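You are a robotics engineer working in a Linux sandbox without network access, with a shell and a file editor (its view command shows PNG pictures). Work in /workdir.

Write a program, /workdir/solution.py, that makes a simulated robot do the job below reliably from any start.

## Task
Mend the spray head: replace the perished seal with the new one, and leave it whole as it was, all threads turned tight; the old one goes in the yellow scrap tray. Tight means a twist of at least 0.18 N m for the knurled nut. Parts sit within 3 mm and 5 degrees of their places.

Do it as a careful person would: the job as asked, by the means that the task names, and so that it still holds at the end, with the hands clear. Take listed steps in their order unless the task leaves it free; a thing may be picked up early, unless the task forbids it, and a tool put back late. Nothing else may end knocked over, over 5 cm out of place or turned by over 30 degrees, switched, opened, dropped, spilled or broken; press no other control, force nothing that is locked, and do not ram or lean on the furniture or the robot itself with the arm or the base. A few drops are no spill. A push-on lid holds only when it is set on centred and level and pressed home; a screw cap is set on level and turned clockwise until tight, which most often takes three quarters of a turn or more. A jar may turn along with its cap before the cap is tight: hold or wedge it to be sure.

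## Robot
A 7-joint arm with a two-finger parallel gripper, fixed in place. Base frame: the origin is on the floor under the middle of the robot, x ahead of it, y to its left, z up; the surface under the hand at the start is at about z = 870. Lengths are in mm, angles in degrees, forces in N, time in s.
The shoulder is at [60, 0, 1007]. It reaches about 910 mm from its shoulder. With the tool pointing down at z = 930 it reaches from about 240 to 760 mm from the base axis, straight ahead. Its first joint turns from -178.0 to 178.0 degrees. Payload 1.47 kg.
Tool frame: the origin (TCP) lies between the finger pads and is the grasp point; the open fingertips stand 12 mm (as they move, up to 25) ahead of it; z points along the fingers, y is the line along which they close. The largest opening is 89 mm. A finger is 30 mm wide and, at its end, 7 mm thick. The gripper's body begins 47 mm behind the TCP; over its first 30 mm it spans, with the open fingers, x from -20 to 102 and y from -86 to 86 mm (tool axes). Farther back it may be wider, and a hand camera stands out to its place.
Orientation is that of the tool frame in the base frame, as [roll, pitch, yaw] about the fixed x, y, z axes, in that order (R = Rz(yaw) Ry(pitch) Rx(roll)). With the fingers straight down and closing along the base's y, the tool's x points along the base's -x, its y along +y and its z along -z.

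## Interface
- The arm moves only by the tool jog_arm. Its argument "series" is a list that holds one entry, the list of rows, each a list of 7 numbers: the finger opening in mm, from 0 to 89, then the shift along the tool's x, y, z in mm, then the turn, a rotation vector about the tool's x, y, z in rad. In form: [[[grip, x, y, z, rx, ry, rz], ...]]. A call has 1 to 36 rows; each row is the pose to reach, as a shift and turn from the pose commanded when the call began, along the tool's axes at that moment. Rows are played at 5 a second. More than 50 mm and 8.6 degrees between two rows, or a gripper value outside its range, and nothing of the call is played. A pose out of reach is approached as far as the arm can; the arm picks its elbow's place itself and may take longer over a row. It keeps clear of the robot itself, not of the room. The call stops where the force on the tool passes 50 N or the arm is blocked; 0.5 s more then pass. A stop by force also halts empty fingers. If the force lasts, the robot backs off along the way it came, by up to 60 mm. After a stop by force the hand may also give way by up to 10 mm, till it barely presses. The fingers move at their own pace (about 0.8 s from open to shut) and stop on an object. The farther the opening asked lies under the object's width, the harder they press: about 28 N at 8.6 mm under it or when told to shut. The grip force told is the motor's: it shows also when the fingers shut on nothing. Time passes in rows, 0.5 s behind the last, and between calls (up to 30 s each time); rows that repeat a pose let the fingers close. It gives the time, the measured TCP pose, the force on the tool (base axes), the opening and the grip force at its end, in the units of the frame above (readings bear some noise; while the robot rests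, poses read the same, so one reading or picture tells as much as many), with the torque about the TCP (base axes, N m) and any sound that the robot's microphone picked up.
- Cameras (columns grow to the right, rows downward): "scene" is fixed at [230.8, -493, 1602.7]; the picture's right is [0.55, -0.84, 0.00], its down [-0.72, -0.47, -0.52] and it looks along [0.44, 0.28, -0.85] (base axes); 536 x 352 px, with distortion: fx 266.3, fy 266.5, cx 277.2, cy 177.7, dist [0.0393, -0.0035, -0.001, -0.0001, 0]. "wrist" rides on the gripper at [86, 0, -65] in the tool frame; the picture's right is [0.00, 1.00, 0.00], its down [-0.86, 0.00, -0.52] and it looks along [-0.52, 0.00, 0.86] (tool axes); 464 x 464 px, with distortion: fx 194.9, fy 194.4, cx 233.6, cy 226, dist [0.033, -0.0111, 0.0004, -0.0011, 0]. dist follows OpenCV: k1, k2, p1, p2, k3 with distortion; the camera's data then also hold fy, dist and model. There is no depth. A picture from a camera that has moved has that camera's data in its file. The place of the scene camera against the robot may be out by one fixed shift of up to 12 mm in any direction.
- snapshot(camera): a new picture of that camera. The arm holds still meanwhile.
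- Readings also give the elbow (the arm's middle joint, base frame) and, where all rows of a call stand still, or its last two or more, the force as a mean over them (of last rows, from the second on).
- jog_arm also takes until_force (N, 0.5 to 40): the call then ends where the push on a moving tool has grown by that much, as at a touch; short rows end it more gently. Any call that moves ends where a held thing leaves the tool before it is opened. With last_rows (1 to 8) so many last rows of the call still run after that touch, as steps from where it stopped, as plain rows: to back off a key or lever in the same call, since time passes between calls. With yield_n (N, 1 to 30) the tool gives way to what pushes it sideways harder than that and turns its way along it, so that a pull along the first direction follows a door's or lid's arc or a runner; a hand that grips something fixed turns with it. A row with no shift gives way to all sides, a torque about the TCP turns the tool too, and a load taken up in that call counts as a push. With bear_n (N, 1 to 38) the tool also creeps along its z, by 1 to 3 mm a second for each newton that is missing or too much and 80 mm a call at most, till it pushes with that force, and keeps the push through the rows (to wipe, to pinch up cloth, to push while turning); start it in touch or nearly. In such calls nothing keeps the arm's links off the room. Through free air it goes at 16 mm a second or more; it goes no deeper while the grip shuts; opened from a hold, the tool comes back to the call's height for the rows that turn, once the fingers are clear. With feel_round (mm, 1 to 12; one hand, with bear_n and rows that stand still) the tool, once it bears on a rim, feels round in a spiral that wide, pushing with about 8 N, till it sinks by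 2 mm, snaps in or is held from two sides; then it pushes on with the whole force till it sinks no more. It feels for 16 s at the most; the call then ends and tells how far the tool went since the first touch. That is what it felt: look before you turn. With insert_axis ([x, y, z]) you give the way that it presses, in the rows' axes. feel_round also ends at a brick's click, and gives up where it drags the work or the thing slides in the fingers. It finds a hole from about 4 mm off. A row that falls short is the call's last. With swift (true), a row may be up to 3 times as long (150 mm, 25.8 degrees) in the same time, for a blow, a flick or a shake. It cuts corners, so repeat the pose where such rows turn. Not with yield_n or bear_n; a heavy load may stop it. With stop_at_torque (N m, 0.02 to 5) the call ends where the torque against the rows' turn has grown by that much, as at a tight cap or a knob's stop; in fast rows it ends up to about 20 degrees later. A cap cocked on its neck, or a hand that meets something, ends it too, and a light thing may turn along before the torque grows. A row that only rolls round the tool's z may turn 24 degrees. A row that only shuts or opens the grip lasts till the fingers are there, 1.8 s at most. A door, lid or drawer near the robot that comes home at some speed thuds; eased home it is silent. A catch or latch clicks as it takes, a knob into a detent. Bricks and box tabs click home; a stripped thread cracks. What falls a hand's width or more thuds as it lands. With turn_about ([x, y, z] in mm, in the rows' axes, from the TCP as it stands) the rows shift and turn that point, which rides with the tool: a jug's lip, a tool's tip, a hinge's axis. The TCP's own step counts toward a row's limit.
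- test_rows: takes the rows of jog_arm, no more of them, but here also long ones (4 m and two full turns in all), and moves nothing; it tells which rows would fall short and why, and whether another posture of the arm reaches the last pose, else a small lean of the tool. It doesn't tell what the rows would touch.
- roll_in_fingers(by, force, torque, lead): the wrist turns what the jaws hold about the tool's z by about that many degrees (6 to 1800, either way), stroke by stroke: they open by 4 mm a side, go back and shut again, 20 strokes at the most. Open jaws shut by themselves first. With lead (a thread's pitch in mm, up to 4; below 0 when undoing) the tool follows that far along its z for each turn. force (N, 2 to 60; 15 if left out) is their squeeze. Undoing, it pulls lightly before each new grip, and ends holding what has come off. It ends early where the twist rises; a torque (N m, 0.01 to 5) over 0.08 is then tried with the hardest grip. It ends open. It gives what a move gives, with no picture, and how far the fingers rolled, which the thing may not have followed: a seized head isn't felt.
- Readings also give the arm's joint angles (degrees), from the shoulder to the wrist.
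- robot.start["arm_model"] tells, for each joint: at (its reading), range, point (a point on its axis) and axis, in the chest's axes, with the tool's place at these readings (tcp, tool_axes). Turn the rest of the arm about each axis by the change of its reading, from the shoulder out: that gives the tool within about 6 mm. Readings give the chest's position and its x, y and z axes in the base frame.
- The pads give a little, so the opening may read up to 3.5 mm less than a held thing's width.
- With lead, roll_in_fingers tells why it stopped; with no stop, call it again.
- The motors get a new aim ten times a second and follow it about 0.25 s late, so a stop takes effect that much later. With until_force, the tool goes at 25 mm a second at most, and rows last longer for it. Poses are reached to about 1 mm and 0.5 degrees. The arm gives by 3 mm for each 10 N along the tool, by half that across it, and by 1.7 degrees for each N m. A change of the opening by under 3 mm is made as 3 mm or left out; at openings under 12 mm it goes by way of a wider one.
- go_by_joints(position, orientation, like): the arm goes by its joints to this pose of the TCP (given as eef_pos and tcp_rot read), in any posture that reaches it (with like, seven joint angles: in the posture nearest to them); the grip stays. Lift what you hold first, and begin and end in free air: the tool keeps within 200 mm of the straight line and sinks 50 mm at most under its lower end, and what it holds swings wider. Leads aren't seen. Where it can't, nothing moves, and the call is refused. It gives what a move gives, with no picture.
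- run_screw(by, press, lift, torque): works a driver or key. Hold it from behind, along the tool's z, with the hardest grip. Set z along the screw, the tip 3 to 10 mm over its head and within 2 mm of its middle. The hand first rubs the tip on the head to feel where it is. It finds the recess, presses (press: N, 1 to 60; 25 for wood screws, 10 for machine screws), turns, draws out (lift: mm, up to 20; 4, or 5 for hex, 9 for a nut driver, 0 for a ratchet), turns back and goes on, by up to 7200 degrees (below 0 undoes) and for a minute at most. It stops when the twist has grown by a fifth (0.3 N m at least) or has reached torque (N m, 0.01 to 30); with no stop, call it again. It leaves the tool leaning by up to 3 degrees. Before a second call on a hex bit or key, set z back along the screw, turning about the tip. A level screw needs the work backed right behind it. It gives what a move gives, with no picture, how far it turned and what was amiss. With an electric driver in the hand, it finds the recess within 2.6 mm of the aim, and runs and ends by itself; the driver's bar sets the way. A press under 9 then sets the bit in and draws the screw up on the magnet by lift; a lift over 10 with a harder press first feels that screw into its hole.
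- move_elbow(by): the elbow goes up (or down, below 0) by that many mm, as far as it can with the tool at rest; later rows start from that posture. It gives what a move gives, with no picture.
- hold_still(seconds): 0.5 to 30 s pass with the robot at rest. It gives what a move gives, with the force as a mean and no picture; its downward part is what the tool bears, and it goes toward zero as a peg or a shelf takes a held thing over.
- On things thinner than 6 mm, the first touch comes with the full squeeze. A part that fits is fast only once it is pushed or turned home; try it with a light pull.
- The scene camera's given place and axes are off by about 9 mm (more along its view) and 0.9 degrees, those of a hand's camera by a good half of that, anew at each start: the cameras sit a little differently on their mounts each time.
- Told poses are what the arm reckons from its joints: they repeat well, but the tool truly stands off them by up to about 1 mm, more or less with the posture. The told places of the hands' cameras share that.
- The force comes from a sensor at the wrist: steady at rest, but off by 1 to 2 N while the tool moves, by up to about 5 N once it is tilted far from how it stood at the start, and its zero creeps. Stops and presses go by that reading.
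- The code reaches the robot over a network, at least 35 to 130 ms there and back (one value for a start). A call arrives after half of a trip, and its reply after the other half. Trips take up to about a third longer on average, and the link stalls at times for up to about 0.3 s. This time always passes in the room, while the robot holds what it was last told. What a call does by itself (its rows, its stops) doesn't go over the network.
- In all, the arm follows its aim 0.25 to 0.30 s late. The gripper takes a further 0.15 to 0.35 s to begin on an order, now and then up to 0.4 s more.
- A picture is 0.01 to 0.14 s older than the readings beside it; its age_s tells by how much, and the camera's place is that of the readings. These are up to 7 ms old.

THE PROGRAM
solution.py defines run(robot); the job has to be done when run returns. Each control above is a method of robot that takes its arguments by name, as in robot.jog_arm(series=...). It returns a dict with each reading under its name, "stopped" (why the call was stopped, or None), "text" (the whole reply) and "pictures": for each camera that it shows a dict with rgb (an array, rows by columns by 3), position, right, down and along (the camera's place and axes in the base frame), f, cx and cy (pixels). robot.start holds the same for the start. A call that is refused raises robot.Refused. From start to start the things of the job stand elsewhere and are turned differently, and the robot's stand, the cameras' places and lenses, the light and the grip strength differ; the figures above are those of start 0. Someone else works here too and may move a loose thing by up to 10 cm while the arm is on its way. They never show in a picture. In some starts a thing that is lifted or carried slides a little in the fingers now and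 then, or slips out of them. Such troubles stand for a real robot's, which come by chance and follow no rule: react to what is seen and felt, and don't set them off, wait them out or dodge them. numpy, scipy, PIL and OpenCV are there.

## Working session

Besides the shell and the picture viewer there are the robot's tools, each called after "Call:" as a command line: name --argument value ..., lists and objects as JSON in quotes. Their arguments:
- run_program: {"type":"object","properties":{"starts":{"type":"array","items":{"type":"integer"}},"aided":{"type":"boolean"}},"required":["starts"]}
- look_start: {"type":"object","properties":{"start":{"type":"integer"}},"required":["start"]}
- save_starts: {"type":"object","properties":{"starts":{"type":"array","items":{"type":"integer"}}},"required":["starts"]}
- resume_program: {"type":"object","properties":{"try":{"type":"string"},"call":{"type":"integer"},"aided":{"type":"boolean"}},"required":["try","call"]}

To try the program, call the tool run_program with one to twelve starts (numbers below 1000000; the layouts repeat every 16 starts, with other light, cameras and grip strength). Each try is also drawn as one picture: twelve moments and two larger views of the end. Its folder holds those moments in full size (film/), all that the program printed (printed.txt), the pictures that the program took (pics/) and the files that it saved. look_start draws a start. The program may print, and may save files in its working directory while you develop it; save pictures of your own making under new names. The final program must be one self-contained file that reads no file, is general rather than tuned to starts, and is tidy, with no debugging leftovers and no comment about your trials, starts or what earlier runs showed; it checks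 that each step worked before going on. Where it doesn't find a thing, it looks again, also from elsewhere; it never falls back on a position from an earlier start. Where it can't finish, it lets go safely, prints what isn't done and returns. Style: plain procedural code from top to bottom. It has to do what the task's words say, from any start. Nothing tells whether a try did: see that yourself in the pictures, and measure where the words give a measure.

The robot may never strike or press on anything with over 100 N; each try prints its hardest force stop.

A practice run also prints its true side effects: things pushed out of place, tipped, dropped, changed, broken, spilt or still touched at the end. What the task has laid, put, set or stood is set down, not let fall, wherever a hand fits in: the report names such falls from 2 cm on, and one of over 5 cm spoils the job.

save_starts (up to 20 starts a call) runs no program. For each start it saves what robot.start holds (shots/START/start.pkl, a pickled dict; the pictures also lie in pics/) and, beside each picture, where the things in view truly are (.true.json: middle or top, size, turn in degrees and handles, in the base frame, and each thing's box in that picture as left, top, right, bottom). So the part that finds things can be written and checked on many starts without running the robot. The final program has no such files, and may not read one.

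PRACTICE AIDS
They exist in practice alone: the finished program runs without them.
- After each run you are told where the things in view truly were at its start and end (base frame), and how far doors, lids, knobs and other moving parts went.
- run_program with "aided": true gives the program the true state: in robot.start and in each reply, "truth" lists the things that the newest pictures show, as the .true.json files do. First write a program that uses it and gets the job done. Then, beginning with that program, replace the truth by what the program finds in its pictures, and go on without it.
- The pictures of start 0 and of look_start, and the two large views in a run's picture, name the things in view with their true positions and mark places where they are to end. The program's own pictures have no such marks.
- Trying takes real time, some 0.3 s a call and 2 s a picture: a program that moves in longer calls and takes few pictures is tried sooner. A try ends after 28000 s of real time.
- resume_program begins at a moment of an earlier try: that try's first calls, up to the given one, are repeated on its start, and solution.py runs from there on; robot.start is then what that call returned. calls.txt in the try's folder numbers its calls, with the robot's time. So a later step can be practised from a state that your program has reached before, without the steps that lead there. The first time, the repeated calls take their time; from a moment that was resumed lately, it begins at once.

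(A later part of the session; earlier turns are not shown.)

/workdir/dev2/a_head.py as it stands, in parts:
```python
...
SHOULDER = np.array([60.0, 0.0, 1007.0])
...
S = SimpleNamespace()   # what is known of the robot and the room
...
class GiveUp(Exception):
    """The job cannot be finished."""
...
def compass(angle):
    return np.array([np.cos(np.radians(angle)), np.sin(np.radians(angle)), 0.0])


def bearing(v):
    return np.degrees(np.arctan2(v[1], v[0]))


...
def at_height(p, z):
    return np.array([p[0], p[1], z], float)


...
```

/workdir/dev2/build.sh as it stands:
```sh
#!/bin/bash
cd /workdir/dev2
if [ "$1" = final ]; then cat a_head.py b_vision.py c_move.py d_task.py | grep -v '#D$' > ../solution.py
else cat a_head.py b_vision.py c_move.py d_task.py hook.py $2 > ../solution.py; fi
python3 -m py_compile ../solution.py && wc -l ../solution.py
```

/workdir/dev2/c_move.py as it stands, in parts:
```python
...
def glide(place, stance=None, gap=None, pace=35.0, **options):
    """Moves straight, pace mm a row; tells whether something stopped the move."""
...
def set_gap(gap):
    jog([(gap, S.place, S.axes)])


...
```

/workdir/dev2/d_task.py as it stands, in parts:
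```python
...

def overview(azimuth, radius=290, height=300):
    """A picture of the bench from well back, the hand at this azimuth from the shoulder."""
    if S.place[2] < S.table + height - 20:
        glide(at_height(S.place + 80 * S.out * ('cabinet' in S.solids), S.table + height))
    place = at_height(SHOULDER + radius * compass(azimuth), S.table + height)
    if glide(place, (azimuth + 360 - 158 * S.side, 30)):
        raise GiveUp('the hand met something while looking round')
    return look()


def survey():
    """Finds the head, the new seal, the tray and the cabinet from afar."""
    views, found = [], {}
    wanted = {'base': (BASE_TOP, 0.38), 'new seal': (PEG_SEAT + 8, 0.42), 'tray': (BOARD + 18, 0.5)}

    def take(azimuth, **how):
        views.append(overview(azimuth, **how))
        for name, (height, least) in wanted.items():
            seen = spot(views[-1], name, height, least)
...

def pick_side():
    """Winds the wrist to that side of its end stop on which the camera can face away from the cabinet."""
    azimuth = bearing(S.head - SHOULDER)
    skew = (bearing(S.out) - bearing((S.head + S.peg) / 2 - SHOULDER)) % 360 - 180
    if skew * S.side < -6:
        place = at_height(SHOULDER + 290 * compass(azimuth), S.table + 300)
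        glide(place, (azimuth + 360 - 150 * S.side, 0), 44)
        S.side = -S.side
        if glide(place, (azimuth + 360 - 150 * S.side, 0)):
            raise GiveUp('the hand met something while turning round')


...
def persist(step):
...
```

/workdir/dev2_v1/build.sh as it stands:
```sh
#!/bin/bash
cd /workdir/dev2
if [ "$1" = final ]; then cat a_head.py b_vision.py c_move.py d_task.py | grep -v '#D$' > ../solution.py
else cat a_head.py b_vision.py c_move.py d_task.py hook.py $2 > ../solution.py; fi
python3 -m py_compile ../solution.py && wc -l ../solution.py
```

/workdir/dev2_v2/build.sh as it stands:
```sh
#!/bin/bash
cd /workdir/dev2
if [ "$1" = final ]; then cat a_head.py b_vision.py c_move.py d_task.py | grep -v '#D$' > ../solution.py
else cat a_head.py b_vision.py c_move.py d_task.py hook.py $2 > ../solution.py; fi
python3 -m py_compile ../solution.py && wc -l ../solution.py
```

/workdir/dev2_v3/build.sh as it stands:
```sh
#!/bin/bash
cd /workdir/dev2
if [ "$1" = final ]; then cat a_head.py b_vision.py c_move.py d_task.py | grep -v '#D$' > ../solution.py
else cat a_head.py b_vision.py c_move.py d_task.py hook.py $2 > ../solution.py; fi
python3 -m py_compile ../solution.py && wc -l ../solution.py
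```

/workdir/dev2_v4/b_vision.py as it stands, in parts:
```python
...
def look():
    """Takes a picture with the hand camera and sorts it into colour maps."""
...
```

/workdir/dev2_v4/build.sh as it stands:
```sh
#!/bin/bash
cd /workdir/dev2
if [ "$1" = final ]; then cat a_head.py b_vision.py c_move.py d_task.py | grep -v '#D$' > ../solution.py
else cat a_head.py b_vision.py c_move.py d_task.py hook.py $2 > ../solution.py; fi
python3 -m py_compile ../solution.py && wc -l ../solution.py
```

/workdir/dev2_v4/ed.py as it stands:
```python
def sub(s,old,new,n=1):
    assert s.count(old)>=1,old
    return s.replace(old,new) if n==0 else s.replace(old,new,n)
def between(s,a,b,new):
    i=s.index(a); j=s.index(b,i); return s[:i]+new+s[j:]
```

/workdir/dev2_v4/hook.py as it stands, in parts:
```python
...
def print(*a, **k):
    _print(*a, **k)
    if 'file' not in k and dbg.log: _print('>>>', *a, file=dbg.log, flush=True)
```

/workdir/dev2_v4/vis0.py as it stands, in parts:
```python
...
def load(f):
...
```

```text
truly, at the end (base frame, mm): spray head middle [555.0, 62.0, 926.0], turned -108.0 degrees; spray plate middle [555.0, 61.0, 950.0], turned -118.0 degrees; guard ring middle [554.0, 61.0, 955.0], turned -113.0 degrees; knurled nut middle [555.0, 62.0, 968.0], turned -70.0 degrees; perished seal middle [555.0, -170.0, 886.0], turned -178.0 degrees; yellow scrap tray top [555.0, -167.0, 882.0], turned -90.0 degrees; repair board middle [555.0, -2.0, 882.0], turned -90.0 degrees; scrap tray middle [555.0, -167.0, 887.0], turned -90.0 degrees; laundry plug fuse drawer middle [770.0, 90.0, 1030.0], slid to -0.0 (shut 0.0, open 135.0); urn lid knob drawer middle [770.0, 90.0, 1115.0], slid to 0.0 (shut 0.0, open 135.0); peeler control knob drawer middle [770.0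, 90.0, 1200.0], slid to 0.0 (shut 0.0, open 135.0); laundry control knob drawer middle [770.0, -90.0, 1030.0], slid to 0.0 (shut 0.0, open 135.0); urn control knob drawer middle [770.0, -90.0, 1115.0], slid to -0.0 (shut 0.0, open 135.0); peeler hose tail drawer middle [770.0, -90.0, 1200.0], slid to 0.0 (shut 0.0, open 135.0); laundry sealing ring drawer middle [770.0, 270.0, 1030.0], slid to 0.0 (shut 0.0, open 135.0); urn sealing ring drawer middle [770.0, 270.0, 1115.0], slid to 0.0 (shut 0.0, open 135.0)
truly, parts that move: peeler plug fuse drawer slides from 0 (shut) to 135 (open) mm: -0 at the start, -0 to -0 on the way, -0 at the end; urn sealing ring drawer slides from 0 (shut) to 135 (open) mm: 0 at the start, 0 to 0 on the way, 0 at the end; peeler control knob drawer slides from 0 (shut) to 135 (open) mm: 0 at the start, 0 to 0 on the way, 0 at the end; urn lid knob drawer slides from 0 (shut) to 135 (open) mm: 0 at the start, 0 to 0 on the way, 0 at the end; sink tap aerator drawer slides from 0 (shut) to 135 (open) mm: 0 at the start, 0 to 0 on the way, 0 at the end; laundry sealing ring drawer slides from 0 (shut) to 135 (open) mm: 0 at the start, 0 to 0 on the way, 0 at the end; sink sealing ring drawer slides from 0 (shut) to 135 (open) mm: -0 at the start, -0 to -0 on the way, -0 at the end; laundry plug fuse drawer slides from 0 (shut) to 135 (open) mm: -0 at the start, -0 to -0 on the way, -0 at the end
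the nut does not go on; trying again
The spray head is mended.

start 900012: the program ran to its end; ended at 557 s after 301 calls; force stops 0; side effects: none; picture: runs/037_start900012/film.png
truly, at the start (base frame, mm): spray head middle [657.0, -130.0, 926.0], turned -136.0 degrees; new seal middle [602.0, -232.0, 891.0], turned -135.0 degrees; spray plate middle [657.0, -130.0, 950.0], turned -136.0 degrees; guard ring middle [657.0, -130.0, 955.0], turned -136.0 degrees; knurled nut middle [657.0, -130.0, 968.0], turned -136.0 degrees; yellow scrap tray top [621.0, -307.0, 879.0], turned 136.0 degrees; steel parts dish middle [354.0, -283.0, 891.0], turned -135.0 degrees; repair board middle [640.0, -145.0, 882.0], turned -135.0 degrees
truly, at the end (base frame, mm): spray head middle [656.0, -128.0, 926.0], turned -136.0 degrees; spray plate middle [656.0, -128.0, 950.0], turned -143.0 degrees; guard ring middle [657.0, -129.0, 955.0], turned -146.0 degrees; knurled nut middle [656.0, -128.0, 968.0], turned -73.0 degrees; perished seal middle [624.0, -310.0, 882.0], turned -141.0 degrees; yellow scrap tray top [621.0, -308.0, 879.0], turned 135.0 degrees; repair board middle [640.0, -144.0, 882.0], turned -135.0 degrees; scrap tray middle [621.0, -308.0, 884.0], turned 135.0 degrees; laundry plug fuse drawer middle [856.0, -233.0, 1030.0], slid to -0.0 (shut 0.0, open 135.0); urn lid knob drawer middle [856.0, -233.0, 1115.0], slid to 0.0 (shut 0.0, open 135.0); laundry control knob drawer middle [728.0, -361.0, 1030.0], slid to 0.0 (shut 0.0, open 135.0); urn control knob drawer middle [728.0, -361.0, 1115.0], slid to -0.0 (shut 0.0, open 135.0); peeler control knob drawer middle [856.0, -233.0, 1200.0], slid to 0.0 (shut 0.0, open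 135.0); steel parts dish middle [354.0, -283.0, 891.0], turned -135.0 degrees; peeler hose tail drawer middle [728.0, -361.0, 1200.0], slid to 0.0 (shut 0.0, open 135.0); sink sealing ring drawer middle [856.0, -233.0, 1285.0], slid to -0.0 (shut 0.0, open 135.0)
truly, parts that move: peeler table foot drawer slides from 0 (shut) to 135 (open) mm: 0 at the start, 0 to 0 on the way, 0 at the end; urn plug fuse drawer slides from 0 (shut) to 135 (open) mm: 0 at the start, 0 to 0 on the way, 0 at the end; sink table foot drawer slides from 0 (shut) to 135 (open) mm: 0 at the start, 0 to 0 on the way, 0 at the end; peeler hose tail drawer slides from 0 (shut) to 135 (open) mm: 0 at the start, 0 to 0 on the way, 0 at the end; laundry plug fuse drawer slides from 0 (shut) to 135 (open) mm: -0 at the start, -0 to -0 on the way, -0 at the end; urn lid knob drawer slides from 0 (shut) to 135 (open) mm: 0 at the start, 0 to 0 on the way, 0 at the end; laundry control knob drawer slides from 0 (shut) to 135 (open) mm: 0 at the start, 0 to 0 on the way, 0 at the end; urn control knob drawer slides from 0 (shut) to 135 (open) mm: -0 at the start, -0 to -0 on the way, -0 at the end
The spray head is mended.

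start 100001: the program ran to its end; ended at 554 s after 301 calls; force stops 0; side effects: none; picture: runs/037_start100001/film.png
truly, at the start (base frame, mm): spray head middle [614.0, -161.0, 926.0], turned -145.0 degrees; new seal middle [567.0, -267.0, 891.0], turned -135.0 degrees; spray plate middle [614.0, -161.0, 950.0], turned -145.0 degrees; guard ring middle [614.0, -161.0, 955.0], turned -145.0 degrees; knurled nut middle [614.0, -161.0, 968.0], turned -145.0 degrees; yellow scrap tray top [488.0, -297.0, 882.0], turned -135.0 degrees; steel parts dish middle [318.0, -318.0, 891.0], turned -135.0 degrees; peeler table foot drawer middle [566.0, -523.0, 1200.0], slid to 0.0 (shut 0.0, open 135.0); sink table foot drawer middle [566.0, -523.0, 1285.0], slid to 0.0 (shut 0.0, open 135.0); urn plug fuse drawer middle [566.0, -523.0, 1115.0], slid to 0.0 (shut 0.0, open 135.0); scrap tray middle [488.0, -297.0, 887.0], turned -135.0 degrees; laundry table foot drawer middle [566.0, -523.0, 1030.0], slid to 0.0 (shut 0.0, open 135.0); peeler tap washer drawer middle [438.0, -651.0, 1200.0], slid to 0.0 (shut 0.0, open 135.0); peeler hose tail drawer middle [693.0, -396.0, 1200.0], slid to 0.0 (shut 0.0, open 135.0); sink control knob drawer middle [438.0, -651.0, 1285.0], slid to -0.0 (shut 0.0, open 135.0); urn tap aerator drawer middle [438.0, -651.0, 1115.0], slid to 0.0 (shut 0.0, open 135.0)
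truly, at the end (base frame, mm): spray head middle [613.0, -164.0, 926.0], turned -145.0 degrees; spray plate middle [613.0, -164.0, 950.0], turned -155.0 degrees; guard ring middle [613.0, -164.0, 955.0], turned -149.0 degrees; knurled nut middle [613.0, -164.0, 968.0], turned -78.0 degrees; perished seal middle [486.0, -298.0, 886.0], turned 143.0 degrees; yellow scrap tray top [487.0, -298.0, 882.0], turned -135.0 degrees; repair board middle [604.0, -182.0, 882.0], turned -135.0 degrees; scrap tray middle [487.0, -298.0, 887.0], turned -135.0 degrees; laundry plug fuse drawer middle [820.0, -269.0, 1030.0], slid to -0.0 (shut 0.0, open 135.0); urn lid knob drawer middle [820.0, -269.0, 1115.0], slid to 0.0 (shut 0.0, open 135.0); laundry control knob drawer middle [693.0, -396.0, 1030.0], slid to 0.0 (shut 0.0, open 135.0); urn control knob drawer middle [693.0, -396.0, 1115.0], slid to -0.0 (shut 0.0, open 135.0); steel parts dish middle [318.0, -318.0, 891.0], turned -135.0 degrees; peeler control knob drawer middle [820.0, -269.0, 1200.0], slid to 0.0 (shut 0.0, open 135.0); peeler hose tail drawer middle [693.0, -396.0, 1200.0], slid to 0.0 (shut 0.0, open 135.0); sink sealing ring drawer middle [820.0, -269.0, 1285.0], slid to -0.0 (shut 0.0, open 135.0)
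truly, parts that move: peeler table foot drawer slides from 0 (shut) to 135 (open) mm: 0 at the start, 0 to 0 on the way, 0 at the end; sink table foot drawer slides from 0 (shut) to 135 (open) mm: 0 at the start, 0 to 0 on the way, 0 at the end; urn plug fuse drawer slides from 0 (shut) to 135 (open) mm: 0 at the start, 0 to 0 on the way, 0 at the end; laundry table foot drawer slides from 0 (shut) to 135 (open) mm: 0 at the start, 0 to 0 on the way, 0 at the end; peeler tap washer drawer slides from 0 (shut) to 135 (open) mm: 0 at the start, 0 to 0 on the way, 0 at the end; peeler hose tail drawer slides from 0 (shut) to 135 (open) mm: 0 at the start, 0 to 0 on the way, 0 at the end; sink control knob drawer slides from 0 (shut) to 135 (open) mm: -0 at the start, -0 to -0 on the way, -0 at the end; urn tap aerator drawer slides from 0 (shut) to 135 (open) mm: 0 at the start, 0 to 0 on the way, 0 at the end
the disc slipped out of the fingers; trying again
The spray head is mended.

start 200002: the program ran to its end; ended at 580 s after 338 calls; force stops 0; side effects: none; picture: runs/037_start200002/film.png
truly, at the start (base frame, mm): spray head middle [563.0, 16.0, 926.0], turned -91.0 degrees; new seal middle [590.0, -88.0, 891.0], turned -90.0 degrees; spray plate middle [563.0, 16.0, 950.0], turned -91.0 degrees; guard ring middle [563.0, 16.0, 955.0], turned -91.0 degrees; knurled nut middle [563.0, 16.0, 968.0], turned -91.0 degrees; yellow scrap tray top [555.0, -165.0, 882.0], turned -90.0 degrees; repair board middle [555.0, 0.0, 882.0], turned -90.0 degrees; scrap tray middle [555.0, -165.0, 887.0], turned -90.0 degrees; peeler control knob drawer middle [770.0, 90.0, 1200.0], slid to 0.0 (shut 0.0, open 135.0); urn lid knob drawer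 middle [770.0, 90.0, 1115.0], slid to 0.0 (shut 0.0, open 135.0); peeler hose tail drawer middle [770.0, -90.0, 1200.0], slid to 0.0 (shut 0.0, open 135.0); urn control knob drawer middle [770.0, -90.0, 1115.0], slid to -0.0 (shut 0.0, open 135.0); steel parts dish middle [450.0, -300.0, 891.0], turned -90.0 degrees; sink sealing ring drawer middle [770.0, 90.0, 1285.0], slid to -0.0 (shut 0.0, open 135.0); laundry plug fuse drawer middle [770.0, 90.0, 1030.0], slid to -0.0 (shut 0.0, open 135.0); sink hose tail drawer middle [770.0, -90.0, 1285.0], slid to 0.0 (shut 0.0, open 135.0)
truly, at the end (base frame, mm): spray head middle [563.0, 17.0, 926.0], turned -91.0 degrees; spray plate middle [563.0, 17.0, 950.0], turned -95.0 degrees; guard ring middle [563.0, 16.0, 955.0], turned -98.0 degrees; knurled nut middle [563.0, 17.0, 968.0], turned -77.0 degrees; perished seal middle [555.0, -166.0, 886.0], turned -150.0 degrees; yellow scrap tray top [555.0, -165.0, 882.0], turned -90.0 degrees; repair board middle [555.0, 0.0, 882.0], turned -90.0 degrees; scrap tray middle [555.0, -165.0, 887.0], turned -90.0 degrees; laundry plug fuse drawer middle [770.0, 90.0, 1030.0], slid to -0.0 (shut 0.0, open 135.0); urn lid knob drawer middle [770.0, 90.0, 1115.0], slid to 0.0 (shut 0.0, open 135.0); laundry control knob drawer middle [770.0, -90.0, 1030.0], slid to 0.0 (shut 0.0, open 135.0); urn control knob drawer middle [770.0, -90.0, 1115.0], slid to -0.0 (shut 0.0, open 135.0); peeler control knob drawer middle [770.0, 90.0, 1200.0], slid to 0.0 (shut 0.0, open 135.0); peeler hose tail drawer middle [770.0, -90.0, 1200.0], slid to 0.0 (shut 0.0, open 135.0); steel parts dish middle [450.0, -300.0, 891.0], turned -90.0 degrees; sink sealing ring drawer middle [770.0, 90.0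, 1285.0], slid to -0.0 (shut 0.0, open 135.0)
truly, parts that move: peeler control knob drawer slides from 0 (shut) to 135 (open) mm: 0 at the start, 0 to 0 on the way, 0 at the end; urn lid knob drawer slides from 0 (shut) to 135 (open) mm: 0 at the start, 0 to 0 on the way, 0 at the end; peeler hose tail drawer slides from 0 (shut) to 135 (open) mm: 0 at the start, 0 to 0 on the way, 0 at the end; urn control knob drawer slides from 0 (shut) to 135 (open) mm: -0 at the start, -0 to -0 on the way, -0 at the end; sink sealing ring drawer slides from 0 (shut) to 135 (open) mm: -0 at the start, -0 to -0 on the way, -0 at the end; laundry plug fuse drawer slides from 0 (shut) to 135 (open) mm: -0 at the start, -0 to -0 on the way, -0 at the end; sink hose tail drawer slides from 0 (shut) to 135 (open) mm: 0 at the start, 0 to 0 on the way, 0 at the end; laundry control knob drawer slides from 0 (shut) to 135 (open) mm: 0 at the start, 0 to 0 on the way, 0 at the end
the disc is not seen where it was; trying again
The spray head is mended.

start 300003: the program ran to its end; ended at 512 s after 296 calls; force stops 0; side effects: none; picture: runs/037_start300003/film.png
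truly, at the start (base frame, mm): spray head middle [510.0, -359.0, 926.0], turned -141.0 degrees; new seal middle [426.0, -479.0, 891.0], turned -135.0 degrees; spray plate middle [510.0, -359.0, 950.0], turned -141.0 degrees; guard ring middle [510.0, -359.0, 955.0], turned -141.0 degrees; knurled nut middle [510.0, -359.0, 968.0], turned -141.0 degrees; yellow scrap tray top [346.0, -509.0, 882.0], turned -135.0 degrees; repair board middle [463.0, -392.0, 882.0], turned -135.0 degrees; peeler control knob drawer middle [679.0, -481.0, 1200.0], slid to 0.0 (shut 0.0, open 135.0); urn lid knob drawer middle [679.0, -481.0, 1115.0], slid to 0.0 (shut 0.0, open 135.0); sink sealing ring drawer middle [679.0, -481.0, 1285.0], slid to -0.0 (shut 0.0, open 135.0); laundry plug fuse drawer middle [679.0, -481.0, 1030.0], slid to -0.0 (shut 0.0, open 135.0); peeler hose tail drawer middle [552.0, -608.0, 1200.0], slid to 0.0 (shut 0.0, open 135.0); urn control knob drawer middle [552.0, -608.0, 1115.0], slid to -0.0 (shut 0.0, open 135.0); scrap tray middle [346.0, -509.0, 887.0], turned -135.0 degrees; peeler plug fuse drawer middle [806.0, -354.0, 1200.0], slid to -0.0 (shut 0.0, open 135.0); sink hose tail drawer middle [552.0, -608.0, 1285.0], slid to 0.0 (shut 0.0, open 135.0)
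truly, at the end (base frame, mm): spray head middle [508.0, -359.0, 926.0], turned -141.0 degrees; spray plate middle [508.0, -360.0, 950.0], turned -152.0 degrees; guard ring middle [509.0, -360.0, 955.0], turned -144.0 degrees; knurled nut middle [508.0, -359.0, 968.0], turned -79.0 degrees; perished seal middle [346.0, -507.0, 886.0], turned -90.0 degrees; yellow scrap tray top [346.0, -509.0, 882.0], turned -135.0 degrees; repair board middle [463.0, -392.0, 882.0], turned -135.0 degrees; scrap tray middle [346.0, -509.0, 887.0], turned -135.0 degrees; laundry plug fuse drawer middle [679.0, -481.0, 1030.0], slid to -0.0 (shut 0.0, open 135.0); urn lid knob drawer middle [679.0, -481.0, 1115.0], slid to 0.0 (shut 0.0, open 135.0); peeler control knob drawer middle [679.0, -481.0, 1200.0], slid to 0.0 (shut 0.0, open 135.0); laundry control knob drawer middle [552.0, -608.0, 1030.0], slid to 0.0 (shut 0.0, open 135.0); urn control knob drawer middle [552.0, -608.0, 1115.0], slid to -0.0 (shut 0.0, open 135.0); peeler hose tail drawer middle [552.0, -608.0, 1200.0], slid to 0.0 (shut 0.0, open 135.0); laundry sealing ring drawer middle [806.0, -354.0, 1030.0], slid to 0.0 (shut 0.0, open 135.0); urn sealing ring drawer middle [806.0, -354.0, 1115.0], slid to 0.0 (shut 0.0, open 135.0)
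truly, parts that move: peeler control knob drawer slides from 0 (shut) to 135 (open) mm: 0 at the start, 0 to 0 on the way, 0 at the end; urn lid knob drawer slides from 0 (shut) to 135 (open) mm: 0 at the start, 0 to 0 on the way, 0 at the end; sink sealing ring drawer slides from 0 (shut) to 135 (open) mm: -0 at the start, -0 to -0 on the way, -0 at the end; laundry plug fuse drawer slides from 0 (shut) to 135 (open) mm: -0 at the start, -0 to -0 on the way, -0 at the end; peeler hose tail drawer slides from 0 (shut) to 135 (open) mm: 0 at the start, 0 to 0 on the way, 0 at the end; urn control knob drawer slides from 0 (shut) to 135 (open) mm: -0 at the start, -0 to -0 on the way, -0 at the end; peeler plug fuse drawer slides from 0 (shut) to 135 (open) mm: -0 at the start, -0 to -0 on the way, -0 at the end; sink hose tail drawer slides from 0 (shut) to 135 (open) mm: 0 at the start, 0 to 0 on the way, 0 at the end
The spray head is mended.

start 400005: the program ran to its end; ended at 42 s after 34 calls; force stops 0; side effects: none; picture: runs/037_start400005/film.png
truly, at the start (base frame, mm): spray head middle [432.0, -441.0, 926.0], turned -133.0 degrees; new seal middle [355.0, -550.0, 891.0], turned -135.0 degrees; spray plate middle [432.0, -441.0, 950.0], turned -133.0 degrees; guard ring middle [432.0, -441.0, 955.0], turned -133.0 degrees; knurled nut middle [433.0, -441.0, 968.0], turned -133.0 degrees; yellow scrap tray top [276.0, -580.0, 882.0], turned -135.0 degrees; peeler control knob drawer middle [608.0, -552.0, 1200.0], slid to 0.0 (shut 0.0, open 135.0); sink sealing ring drawer middle [608.0, -552.0, 1285.0], slid to -0.0 (shut 0.0, open 135.0); repair board middle [392.0, -463.0, 882.0], turned -135.0 degrees; urn lid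 knob drawer middle [608.0, -552.0, 1115.0], slid to 0.0 (shut 0.0, open 135.0); peeler hose tail drawer middle [481.0, -679.0, 1200.0], slid to 0.0 (shut 0.0, open 135.0); sink hose tail drawer middle [481.0, -679.0, 1285.0], slid to 0.0 (shut 0.0, open 135.0); urn control knob drawer middle [481.0, -679.0, 1115.0], slid to -0.0 (shut 0.0, open 135.0); laundry plug fuse drawer middle [608.0, -552.0, 1030.0], slid to -0.0 (shut 0.0, open 135.0); peeler plug fuse drawer middle [735.0, -424.0, 1200.0], slid to -0.0 (shut 0.0, open 135.0); sink tap aerator drawer middle [735.0, -424.0, 1285.0], slid to 0.0 (shut 0.0, open 135.0)
truly, at the end (base frame, mm): spray head middle [432.0, -441.0, 926.0], turned -133.0 degrees; new seal middle [355.0, -550.0, 891.0], turned -135.0 degrees; spray plate middle [432.0, -441.0, 950.0], turned -133.0 degrees; guard ring middle [432.0, -441.0, 955.0], turned -133.0 degrees; knurled nut middle [433.0, -441.0, 968.0], turned -133.0 degrees; yellow scrap tray top [276.0, -580.0, 882.0], turned -135.0 degrees; repair board middle [392.0, -463.0, 882.0], turned -135.0 degrees
truly, parts that move: peeler control knob drawer slides from 0 (shut) to 135 (open) mm: 0 at the start, 0 to 0 on the way, 0 at the end; sink sealing ring drawer slides from 0 (shut) to 135 (open) mm: -0 at the start, -0 to -0 on the way, -0 at the end; urn lid knob drawer slides from 0 (shut) to 135 (open) mm: 0 at the start, 0 to 0 on the way, 0 at the end; peeler hose tail drawer slides from 0 (shut) to 135 (open) mm: 0 at the start, 0 to 0 on the way, 0 at the end; sink hose tail drawer slides from 0 (shut) to 135 (open) mm: 0 at the start, 0 to 0 on the way, 0 at the end; urn control knob drawer slides from 0 (shut) to 135 (open) mm: -0 at the start, -0 to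 -0 on the way, -0 at the end; laundry plug fuse drawer slides from 0 (shut) to 135 (open) mm: -0 at the start, -0 to -0 on the way, -0 at the end; peeler plug fuse drawer slides from 0 (shut) to 135 (open) mm: -0 at the start, -0 to -0 on the way, -0 at the end
the arm fell short; trying again
the arm fell short; trying again
the arm fell short; trying again
the arm fell short; trying again
the arm fell short; trying again
Stopped: survey kept failing. Not done: scrap the old seal, fit the new seal, fit the disc, fit the plate, fit the ring, fit the nut, tighten the nut.

start 160009: the program ran to its end; ended at 535 s after 298 calls; force stops 0; side effects: none; picture: runs/037_start160009/film.png
truly, at the start (base frame, mm): spray head middle [617.0, -90.0, 926.0], turned -131.0 degrees; new seal middle [567.0, -197.0, 891.0], turned -135.0 degrees; spray plate middle [617.0, -90.0, 950.0], turned -131.0 degrees; guard ring middle [617.0, -90.0, 955.0], turned -131.0 degrees; knurled nut middle [617.0, -90.0, 968.0], turned -131.0 degrees; yellow scrap tray top [496.0, -154.0, 882.0], turned 148.0 degrees; steel parts dish middle [318.0, -247.0, 891.0], turned -135.0 degrees; peeler tap washer drawer middle [438.0, -580.0, 1200.0], slid to 0.0 (shut 0.0, open 135.0); urn tap aerator drawer middle [438.0, -580.0, 1115.0], slid to 0.0 (shut 0.0, open 135.0); urn plug fuse drawer middle [566.0, -453.0, 1115.0], slid to 0.0 (shut 0.0, open 135.0); lamp starter middle [425.0, -580.0, 1028.0], turned 100.0 degrees; laundry lamp starter drawer middle [438.0, -580.0, 1030.0], slid to 0.0 (shut 0.0, open 135.0); laundry table foot drawer middle [566.0, -453.0, 1030.0], slid to 0.0 (shut 0.0, open 135.0); scrap tray middle [496.0, -154.0, 887.0], turned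 148.0 degrees; urn control knob drawer middle [693.0, -325.0, 1115.0], slid to -0.0 (shut 0.0, open 135.0)
truly, at the end (base frame, mm): spray head middle [617.0, -89.0, 926.0], turned -132.0 degrees; spray plate middle [617.0, -88.0, 950.0], turned -141.0 degrees; guard ring middle [617.0, -88.0, 955.0], turned -138.0 degrees; knurled nut middle [617.0, -89.0, 968.0], turned -78.0 degrees; perished seal middle [498.0, -155.0, 886.0], turned -129.0 degrees; yellow scrap tray top [497.0, -154.0, 882.0], turned 148.0 degrees; repair board middle [605.0, -109.0, 882.0], turned -135.0 degrees; scrap tray middle [497.0, -154.0, 887.0], turned 148.0 degrees; laundry plug fuse drawer middle [820.0, -198.0, 1030.0], slid to -0.0 (shut 0.0, open 135.0); laundry control knob drawer middle [693.0, -325.0, 1030.0], slid to 0.0 (shut 0.0, open 135.0); steel parts dish middle [318.0, -247.0, 891.0], turned -135.0 degrees; laundry sealing ring drawer middle [948.0, -71.0, 1030.0], slid to 0.0 (shut 0.0, open 135.0); spray head leaflet middle [850.0, 262.0, 1003.0], turned -130.0 degrees; laundry table foot drawer middle [566.0, -453.0, 1030.0], slid to 0.0 (shut 0.0, open 135.0); urn plug fuse drawer middle [566.0, -453.0, 1115.0], slid to 0.0 (shut 0.0, open 135.0)
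truly, parts that move: peeler tap washer drawer slides from 0 (shut) to 135 (open) mm: 0 at the start, 0 to 0 on the way, 0 at the end; urn tap aerator drawer slides from 0 (shut) to 135 (open) mm: 0 at the start, 0 to 0 on the way, 0 at the end; urn plug fuse drawer slides from 0 (shut) to 135 (open) mm: 0 at the start, 0 to 0 on the way, 0 at the end; laundry lamp starter drawer slides from 0 (shut) to 135 (open) mm: 0 at the start, 0 to 0 on the way, 0 at the end; laundry table foot drawer slides from 0 (shut) to 135 (open) mm: 0 at the start, 0 to 0 on the way, 0 at the end; urn control knob drawer slides from 0 (shut) to 135 (open) mm: -0 at the start, -0 to -0 on the way, -0 at the end; laundry control knob drawer slides from 0 (shut) to 135 (open) mm: 0 at the start, 0 to 0 on the way, 0 at the end; peeler table foot drawer slides from 0 (shut) to 135 (open) mm: 0 at the start, 0 to 0 on the way, 0 at the end
The spray head is mended.

start 320014: the program ran to its end; ended at 601 s after 344 calls; force stops 0; side effects: none; picture: runs/037_start320014/film.png
truly, at the start (base frame, mm): spray head middle [644.0, -16.0, 926.0], turned -134.0 degrees; new seal middle [532.0, -161.0, 891.0], turned -135.0 degrees; spray plate middle [644.0, -16.0, 950.0], turned -134.0 degrees; guard ring middle [644.0, -16.0, 955.0], turned -134.0 degrees; knurled nut middle [644.0, -16.0, 968.0], turned -134.0 degrees; yellow scrap tray top [502.0, -66.0, 882.0], turned 128.0 degrees; urn plug fuse drawer middle [530.0, -417.0, 1115.0], slid to 0.0 (shut 0.0, open 135.0); peeler table foot drawer middle [530.0, -417.0, 1200.0], slid to 0.0 (shut 0.0, open 135.0); laundry table foot drawer middle [530.0, -417.0, 1030.0], slid to 0.0 (shut 0.0, open 135.0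); table foot middle [553.0, -383.0, 1029.0], turned 114.0 degrees; sink table foot drawer middle [530.0, -417.0, 1285.0], slid to 0.0 (shut 0.0, open 135.0); urn tap aerator drawer middle [403.0, -545.0, 1115.0], slid to 0.0 (shut 0.0, open 135.0); peeler tap washer drawer middle [403.0, -545.0, 1200.0], slid to 0.0 (shut 0.0, open 135.0); lamp starter middle [390.0, -545.0, 1028.0], turned 100.0 degrees; laundry lamp starter drawer middle [403.0, -545.0, 1030.0], slid to 0.0 (shut 0.0, open 135.0); sink control knob drawer middle [403.0, -545.0, 1285.0], slid to -0.0 (shut 0.0, open 135.0)
truly, at the end (base frame, mm): spray head middle [643.0, -16.0, 926.0], turned -134.0 degrees; spray plate middle [644.0, -16.0, 950.0], turned -143.0 degrees; guard ring middle [644.0, -15.0, 955.0], turned -140.0 degrees; knurled nut middle [643.0, -16.0, 968.0], turned -165.0 degrees; perished seal middle [503.0, -68.0, 886.0], turned -137.0 degrees; yellow scrap tray top [502.0, -67.0, 882.0], turned 128.0 degrees; scrap tray middle [502.0, -67.0, 887.0], turned 128.0 degrees; repair board middle [569.0, -74.0, 882.0], turned -135.0 degrees; laundry plug fuse drawer middle [785.0, -163.0, 1030.0], slid to -0.0 (shut 0.0, open 135.0); urn lid knob drawer middle [785.0, -163.0, 1115.0], slid to 0.0 (shut 0.0, open 135.0); peeler control knob drawer middle [785.0, -163.0, 1200.0], slid to 0.0 (shut 0.0, open 135.0); spray head leaflet middle [818.0, 282.0, 1003.0], turned -140.0 degrees; laundry sealing ring drawer middle [912.0, -35.0, 1030.0], slid to 0.0 (shut 0.0, open 135.0); urn sealing ring drawer middle [912.0, -35.0, 1115.0], slid to 0.0 (shut 0.0, open 135.0); laundry control knob drawer middle [658.0, -290.0, 1030.0], slid to 0.0 (shut 0.0, open 135.0); urn control knob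 drawer middle [658.0, -290.0, 1115.0], slid to -0.0 (shut 0.0, open 135.0)
truly, parts that move: urn plug fuse drawer slides from 0 (shut) to 135 (open) mm: 0 at the start, 0 to 0 on the way, 0 at the end; peeler table foot drawer slides from 0 (shut) to 135 (open) mm: 0 at the start, 0 to 0 on the way, 0 at the end; laundry table foot drawer slides from 0 (shut) to 135 (open) mm: 0 at the start, 0 to 0 on the way, 0 at the end; sink table foot drawer slides from 0 (shut) to 135 (open) mm: 0 at the start, 0 to 0 on the way, 0 at the end; urn tap aerator drawer slides from 0 (shut) to 135 (open) mm: 0 at the start, 0 to 0 on the way, 0 at the end; peeler tap washer drawer slides from 0 (shut) to 135 (open) mm: 0 at the start, 0 to 0 on the way, 0 at the end; laundry lamp starter drawer slides from 0 (shut) to 135 (open) mm: 0 at the start, 0 to 0 on the way, 0 at the end; sink control knob drawer slides from 0 (shut) to 135 (open) mm: -0 at the start, -0 to -0 on the way, -0 at the end
The spray head is mended.

start 480015: the program ran to its end; ended at 533 s after 301 calls; force stops 0; side effects: none; picture: runs/037_start480015/film.png
truly, at the start (base frame, mm): spray head middle [517.0, -193.0, 926.0], turned -131.0 degrees; new seal middle [461.0, -303.0, 891.0], turned -135.0 degrees; spray plate middle [517.0, -193.0, 950.0], turned -131.0 degrees; guard ring middle [517.0, -193.0, 955.0], turned -131.0 degrees; knurled nut middle [517.0, -193.0, 968.0], turned -131.0 degrees; yellow scrap tray top [382.0, -332.0, 882.0], turned -135.0 degrees; peeler hose tail drawer middle [587.0, -431.0, 1200.0], slid to 0.0 (shut 0.0, open 135.0); sink hose tail drawer middle [587.0, -431.0, 1285.0], slid to 0.0 (shut 0.0, open 135.0); urn control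 knob drawer middle [587.0, -431.0, 1115.0], slid to -0.0 (shut 0.0, open 135.0); peeler control knob drawer middle [714.0, -304.0, 1200.0], slid to 0.0 (shut 0.0, open 135.0); sink sealing ring drawer middle [714.0, -304.0, 1285.0], slid to -0.0 (shut 0.0, open 135.0); urn lid knob drawer middle [714.0, -304.0, 1115.0], slid to 0.0 (shut 0.0, open 135.0); repair board middle [499.0, -216.0, 882.0], turned -135.0 degrees; scrap tray middle [382.0, -332.0, 887.0], turned -135.0 degrees; laundry control knob drawer middle [587.0, -431.0, 1030.0], slid to 0.0 (shut 0.0, open 135.0); laundry plug fuse drawer middle [714.0, -304.0, 1030.0], slid to -0.0 (shut 0.0, open 135.0)
truly, at the end (base frame, mm): spray head middle [517.0, -192.0, 926.0], turned -131.0 degrees; spray plate middle [517.0, -192.0, 950.0], turned -140.0 degrees; guard ring middle [517.0, -192.0, 955.0], turned -145.0 degrees; knurled nut middle [517.0, -192.0, 968.0], turned -84.0 degrees; perished seal middle [380.0, -332.0, 886.0], turned 158.0 degrees; yellow scrap tray top [382.0, -332.0, 882.0], turned -135.0 degrees; repair board middle [498.0, -215.0, 882.0], turned -135.0 degrees; scrap tray middle [382.0, -332.0, 887.0], turned -135.0 degrees; laundry plug fuse drawer middle [714.0, -304.0, 1030.0], slid to -0.0 (shut 0.0, open 135.0); urn lid knob drawer middle [714.0, -304.0, 1115.0], slid to 0.0 (shut 0.0, open 135.0); laundry control knob drawer middle [587.0, -431.0, 1030.0], slid to 0.0 (shut 0.0, open 135.0); urn control knob drawer middle [587.0, -431.0, 1115.0], slid to -0.0 (shut 0.0, open 135.0); peeler control knob drawer middle [714.0, -304.0, 1200.0], slid to 0.0 (shut 0.0, open 135.0); steel parts dish middle [212.0, -354.0, 891.0], turned -135.0 degrees; peeler hose tail drawer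 middle [587.0, -431.0, 1200.0], slid to 0.0 (shut 0.0, open 135.0); sink sealing ring drawer middle [714.0, -304.0, 1285.0], slid to -0.0 (shut 0.0, open 135.0)
truly, parts that move: peeler hose tail drawer slides from 0 (shut) to 135 (open) mm: 0 at the start, 0 to 0 on the way, 0 at the end; sink hose tail drawer slides from 0 (shut) to 135 (open) mm: 0 at the start, 0 to 0 on the way, 0 at the end; urn control knob drawer slides from 0 (shut) to 135 (open) mm: -0 at the start, -0 to -0 on the way, -0 at the end; peeler control knob drawer slides from 0 (shut) to 135 (open) mm: 0 at the start, 0 to 0 on the way, 0 at the end; sink sealing ring drawer slides from 0 (shut) to 135 (open) mm: -0 at the start, -0 to -0 on the way, -0 at the end; urn lid knob drawer slides from 0 (shut) to 135 (open) mm: 0 at the start, 0 to 0 on the way, 0 at the end; laundry control knob drawer slides from 0 (shut) to 135 (open) mm: 0 at the start, 0 to 0 on the way, 0 at the end; laundry plug fuse drawer slides from 0 (shut) to 135 (open) mm: -0 at the start, -0 to -0 on the way, -0 at the end
The spray head is mended.
```

```bash
cd /workdir; cut -c1-200 runs/037_start400005/calls.txt | head -16; ls runs/037_start400005/pics | head -30
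```

```text
1 2.1 s jog_arm
2 2.2 s snapshot
3 4.3 s jog_arm
4 4.4 s snapshot
5 7.2 s jog_arm
6 8.1 s move_elbow
7 9.8 s jog_arm
8 9.9 s snapshot
9 12.0 s jog_arm
10 12.0 s snapshot
11 14.8 s jog_arm
12 15.6 s move_elbow
13 17.2 s jog_arm
14 17.3 s snapshot
15 19.4 s jog_arm
16 19.4 s snapshot
000_scene.json
000_scene.png
000_wrist.json
000_wrist.png
002_wrist.json
002_wrist.png
004_wrist.json
004_wrist.png
009_wrist.json
009_wrist.png
011_wrist.json
011_wrist.png
016_wrist.json
016_wrist.png
018_wrist.json
018_wrist.png
023_wrist.json
023_wrist.png
025_wrist.json
025_wrist.png
030_wrist.json
030_wrist.png
032_wrist.json
032_wrist.png
```

```bash
cd /workdir; dev2/build.sh dev
```

```text
1547 ../solution.py
```

Call:
run_program --starts '[400005]' --aided true

```text
start 400005: the program ran to its end; ended at 45 s after 34 calls; force stops 0; side effects: none; picture: runs/038_start400005/film.png
truly, at the start (base frame, mm): spray head middle [432.0, -441.0, 926.0], turned -133.0 degrees; new seal middle [355.0, -550.0, 891.0], turned -135.0 degrees; spray plate middle [432.0, -441.0, 950.0], turned -133.0 degrees; guard ring middle [432.0, -441.0, 955.0], turned -133.0 degrees; knurled nut middle [433.0, -441.0, 968.0], turned -133.0 degrees; yellow scrap tray top [276.0, -580.0, 882.0], turned -135.0 degrees; peeler control knob drawer middle [608.0, -552.0, 1200.0], slid to 0.0 (shut 0.0, open 135.0); sink sealing ring drawer middle [608.0, -552.0, 1285.0], slid to -0.0 (shut 0.0, open 135.0); repair board middle [392.0, -463.0, 882.0], turned -135.0 degrees; urn lid knob drawer middle [608.0, -552.0, 1115.0], slid to 0.0 (shut 0.0, open 135.0); peeler hose tail drawer middle [481.0, -679.0, 1200.0], slid to 0.0 (shut 0.0, open 135.0); sink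 hose tail drawer middle [481.0, -679.0, 1285.0], slid to 0.0 (shut 0.0, open 135.0); urn control knob drawer middle [481.0, -679.0, 1115.0], slid to -0.0 (shut 0.0, open 135.0); laundry plug fuse drawer middle [608.0, -552.0, 1030.0], slid to -0.0 (shut 0.0, open 135.0); peeler plug fuse drawer middle [735.0, -424.0, 1200.0], slid to -0.0 (shut 0.0, open 135.0); sink tap aerator drawer middle [735.0, -424.0, 1285.0], slid to 0.0 (shut 0.0, open 135.0)
truly, at the end (base frame, mm): spray head middle [432.0, -441.0, 926.0], turned -133.0 degrees; new seal middle [355.0, -550.0, 891.0], turned -135.0 degrees; spray plate middle [432.0, -441.0, 950.0], turned -133.0 degrees; guard ring middle [432.0, -441.0, 955.0], turned -133.0 degrees; knurled nut middle [433.0, -441.0, 968.0], turned -133.0 degrees; yellow scrap tray top [276.0, -580.0, 882.0], turned -135.0 degrees; repair board middle [392.0, -463.0, 882.0], turned -135.0 degrees
truly, parts that move: peeler control knob drawer slides from 0 (shut) to 135 (open) mm: 0 at the start, 0 to 0 on the way, 0 at the end; sink sealing ring drawer slides from 0 (shut) to 135 (open) mm: -0 at the start, -0 to -0 on the way, -0 at the end; urn lid knob drawer slides from 0 (shut) to 135 (open) mm: 0 at the start, 0 to 0 on the way, 0 at the end; peeler hose tail drawer slides from 0 (shut) to 135 (open) mm: 0 at the start, 0 to 0 on the way, 0 at the end; sink hose tail drawer slides from 0 (shut) to 135 (open) mm: 0 at the start, 0 to 0 on the way, 0 at the end; urn control knob drawer slides from 0 (shut) to 135 (open) mm: -0 at the start, -0 to -0 on the way, -0 at the end; laundry plug fuse drawer slides from 0 (shut) to 135 (open) mm: -0 at the start, -0 to -0 on the way, -0 at the end; peeler plug fuse drawer slides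 from 0 (shut) to 135 (open) mm: -0 at the start, -0 to -0 on the way, -0 at the end
the arm fell short; trying again
the arm fell short; trying again
the arm fell short; trying again
the arm fell short; trying again
the arm fell short; trying again
Stopped: survey kept failing. Not done: scrap the old seal, fit the new seal, fit the disc, fit the plate, fit the ring, fit the nut, tighten the nut.
t 44.9 real 69 cpu 4
```

```bash
cd /workdir; grep -v TRUE runs/038_start400005/log.txt | sed -E "s/ F \[[^]]*\] T [^ ]* g [^ ]* [^ ]*//" | cut -c1-330 | head -32; python3 - <<'E'
import glob,re,pickle,numpy as np
seen=[]
for f in sorted(glob.glob('shots/*/start.pkl')):
    d=pickle.load(open(f,'rb'))
    seen.append((f.split('/')[1],d['eef_pos'],round(d['tcp_rot'][2]),[round(j) for j in d['joint angles']]))
print(len(seen))
for s in seen[:44:3]: print(*s)
print(np.array([s[1] for s in seen]).min(0),np.array([s[1] for s in seen]).max(0))
print([ (j['range']) for j in d['arm_model']['joints']] if 'joints' in d['arm_model'] else d['arm_model'].keys())
E
```

```text
===== survey after call 0
  #1 2.0 7 g89  [332.6, -98.9, 1168.6] e [ 0.1  0.3 -1.4] [0.1 0.2 0.4] J [-10, -57, -10, 136, 1, 72, 161]  
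#2 pic 1
spot base 0.2 [ 598.11 -121.73  902.  ]
spot new seal 0.14 [789.07 191.   895.  ]
spot tray 0 None
  #3 4.3 6 g89  [331.6, 99.6, 1170.2] e [-0.9  0.4  0.2] [-0.   0.1  0.1] J [12, -56, -2, 136, 14, 75, 148]  
#4 pic 2
spot base 0.07 [637.92 -90.3  902.  ]
spot new seal 0.04 [823.4  239.04 895.  ]
spot tray 0 None
  #5 7.1 11 g89  [218.2, -215.7, 1170.1] e [0. 0. 0.] [0. 0. 0.] J [-21, -66, -19, 136, -15, 78, 175]  {'out of reach, approached as far as the arm can': "row 10 (row 10: the arm would meet the robot's body; short by 4.0 mm and 1.0 degrees)"}
  #6 8.0 1 g89  [218.2, -215.7, 1170.0] e [0. 0. 0.] [0. 0. 0.] J [-21, -67, -19, 136, -15, 78, 175]  {'out of reach, approached as far as the arm can': 'row 1'}
>>> the arm fell short; trying again
  #7 9.5 5 g89  [333.1, -99.4, 1169.4] e [ 0.6 -0.2 -0.6] [ 0.4 -0.2 -0.1] J [-14, -57, -8, 136, 4, 72, 157]  
#8 pic 3
spot base 0.15 [ 593.07 -119.77  902.  ]
spot new seal 0.13 [791.07 190.98 895.  ]
spot tray 0 None
  #9 12.0 6 g89  [333.4, 99.3, 1168.7] e [ 0.9  0.1 -1.3] [0.5 0.3 0.1] J [7, -55, 0, 135, 17, 75, 145]  
#10 pic 4
spot base 0.07 [635.86 -89.69 902.  ]
spot new seal 0.05 [826.1  241.19 895.  ]
spot tray 0 None
  #11 14.8 11 g89  [218.8, -212.9, 1169.1] e [0. 0. 0.] [0. 0. 0.] J [-21, -67, -18, 137, -15, 78, 175]  {'out of reach, approached as far as the arm can': "row 10 (row 10: the arm would meet the robot's body; short by 7.0 mm and 2.0 degrees)"}
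  #12 15.7 1 g89  [218.7, -212.8, 1169.1] e [0. 0. 0.] [0. 0. 0.] J [-21, -67, -18, 137, -15, 78, 175]  {'out of reach, approached as far as the arm can': 'row 1'}
>>> the arm fell short; trying again
  #13 17.3 5 g89  [332.6, -99.1, 1170.0] e [ 0.1  0.1 -0. ] [ 0.3  0.3 -0.2] J [-14, -56, -8, 136, 4, 73, 157]  
#14 pic 5
spot base 0.15 [ 592.37 -119.74  902.  ]
spot new seal 0.15 [784.25 189.14 895.  ]
spot tray 0 None
32
0 [358.8, -104.1, 1203.7] -180 [-112, -52, 40, 97, 36, 121, 116]
1000 [400.8, -211.5, 1175.7] -180 [-43, -11, 10, 94, 2, 97, 146]
1003 [378.9, 56.1, 1137.8] 180 [67, -38, -36, 114, -21, 98, -146]
13 [354.9, 39.8, 1216.0] -180 [81, -42, -36, 98, -26, 115, -139]
16 [297.0, -255.5, 1203.2] 180 [-31, -20, -12, 96, -4, 103, 137]
19 [104.9, -377.2, 1202.7] -180 [-81, -13, -2, 92, 0, 102, 97]
21 [65.5, -377.7, 1127.6] -180 [-89, -18, 0, 109, 0, 89, 91]
32 [400.2, -128.2, 1220.5] 180 [-43, -15, 17, 90, 4, 105, 155]
48 [476.8, 239.9, 1128.8] 180 [19, 2, 12, 88, 0, 90, -150]
6 [337.8, -297.8, 1215.2] -180 [-1, -9, -39, 83, -6, 104, 138]
9 [388.2, -46.3, 1171.4] 180 [-87, -45, 43, 104, 30, 110, 137]
[  65.5 -377.7 1127.6] [ 479.5  239.9 1237.6]
dict_keys(['at', 'range', 'point', 'axis', 'slides', 'tcp', 'tool_axes'])
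```

```bash
cd /workdir/dev2; python3 - <<'E'
from ed import *
s=open('d_task.py').read()
s=between(s,'def overview(','def survey(','''def go_round(azimuth, radius, height, wrist, lean):
    """Takes the hand round the shoulder to this azimuth, its wrist at that angle, as far as the arm can."""
    first = bearing(S.place - SHOULDER)
    for angle in np.linspace(first, azimuth, int(abs(azimuth - first) / 30) + 2)[1:]:
        place = at_height(SHOULDER + radius * compass(angle), S.table + height)
        with suppress(Retry):
            if glide(place, (angle + 360 - wrist * S.side, lean)):
                raise GiveUp('the hand met something while looking round')


def overview(azimuth, radius=290, height=300):
    """A picture of the bench from well back, the hand at this azimuth from the shoulder."""
    if S.place[2] < S.table + height - 20:
        glide(at_height(S.place + 80 * S.out * ('cabinet' in S.solids), S.table + height))
    go_round(azimuth, radius, height, 158, 30)
    return look()


''')
s=sub(s,'''        place = at_height(SHOULDER + 290 * compass(azimuth), S.table + 300)
        glide(place, (azimuth + 360 - 150 * S.side, 0), 44)
        S.side = -S.side
        if glide(place, (azimuth + 360 - 150 * S.side, 0)):
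            raise GiveUp('the hand met something while turning round')
''','''        set_gap(44)
        go_round(azimuth, 290, 300, 150, 0)
        S.side = -S.side
        go_round(azimuth, 290, 300, 150, 0)
''')
s=sub(s,'        pick_side()\n','        persist(pick_side)\n')
open('d_task.py','w').write(s)
E
cat > x_s1.py <<'E'

# rig: stop after calibrating
def unscrew():
    raise GiveUp('rig end')
E
cat > x_s2.py <<'E'

# rig: the first four or five views show no base
_spot0 = spot
_cnt = [0]
def spot(view, name, height, least):
    if name == 'base':
        _cnt[0] += 1
        if _cnt[0] <= 6:
            return None
    return _spot0(view, name, height, least)
_survey0 = survey
def survey():
    try:
        return _survey0()
    except GiveUp as e:
        print('first round:', e)
        return _survey0()
E
./build.sh dev "x_s1.py x_s2.py"; cd ..; python3 -c "
from PIL import Image
a=[Image.open(f'runs/037_start400005/pics/{n}_wrist.png') for n in ('002','004')]
im=Image.new('RGB',(928,464)); im.paste(a[0],(0,0)); im.paste(a[1],(464,0)); im.save('view/a.png')"
```

```text
1575 ../solution.py
```

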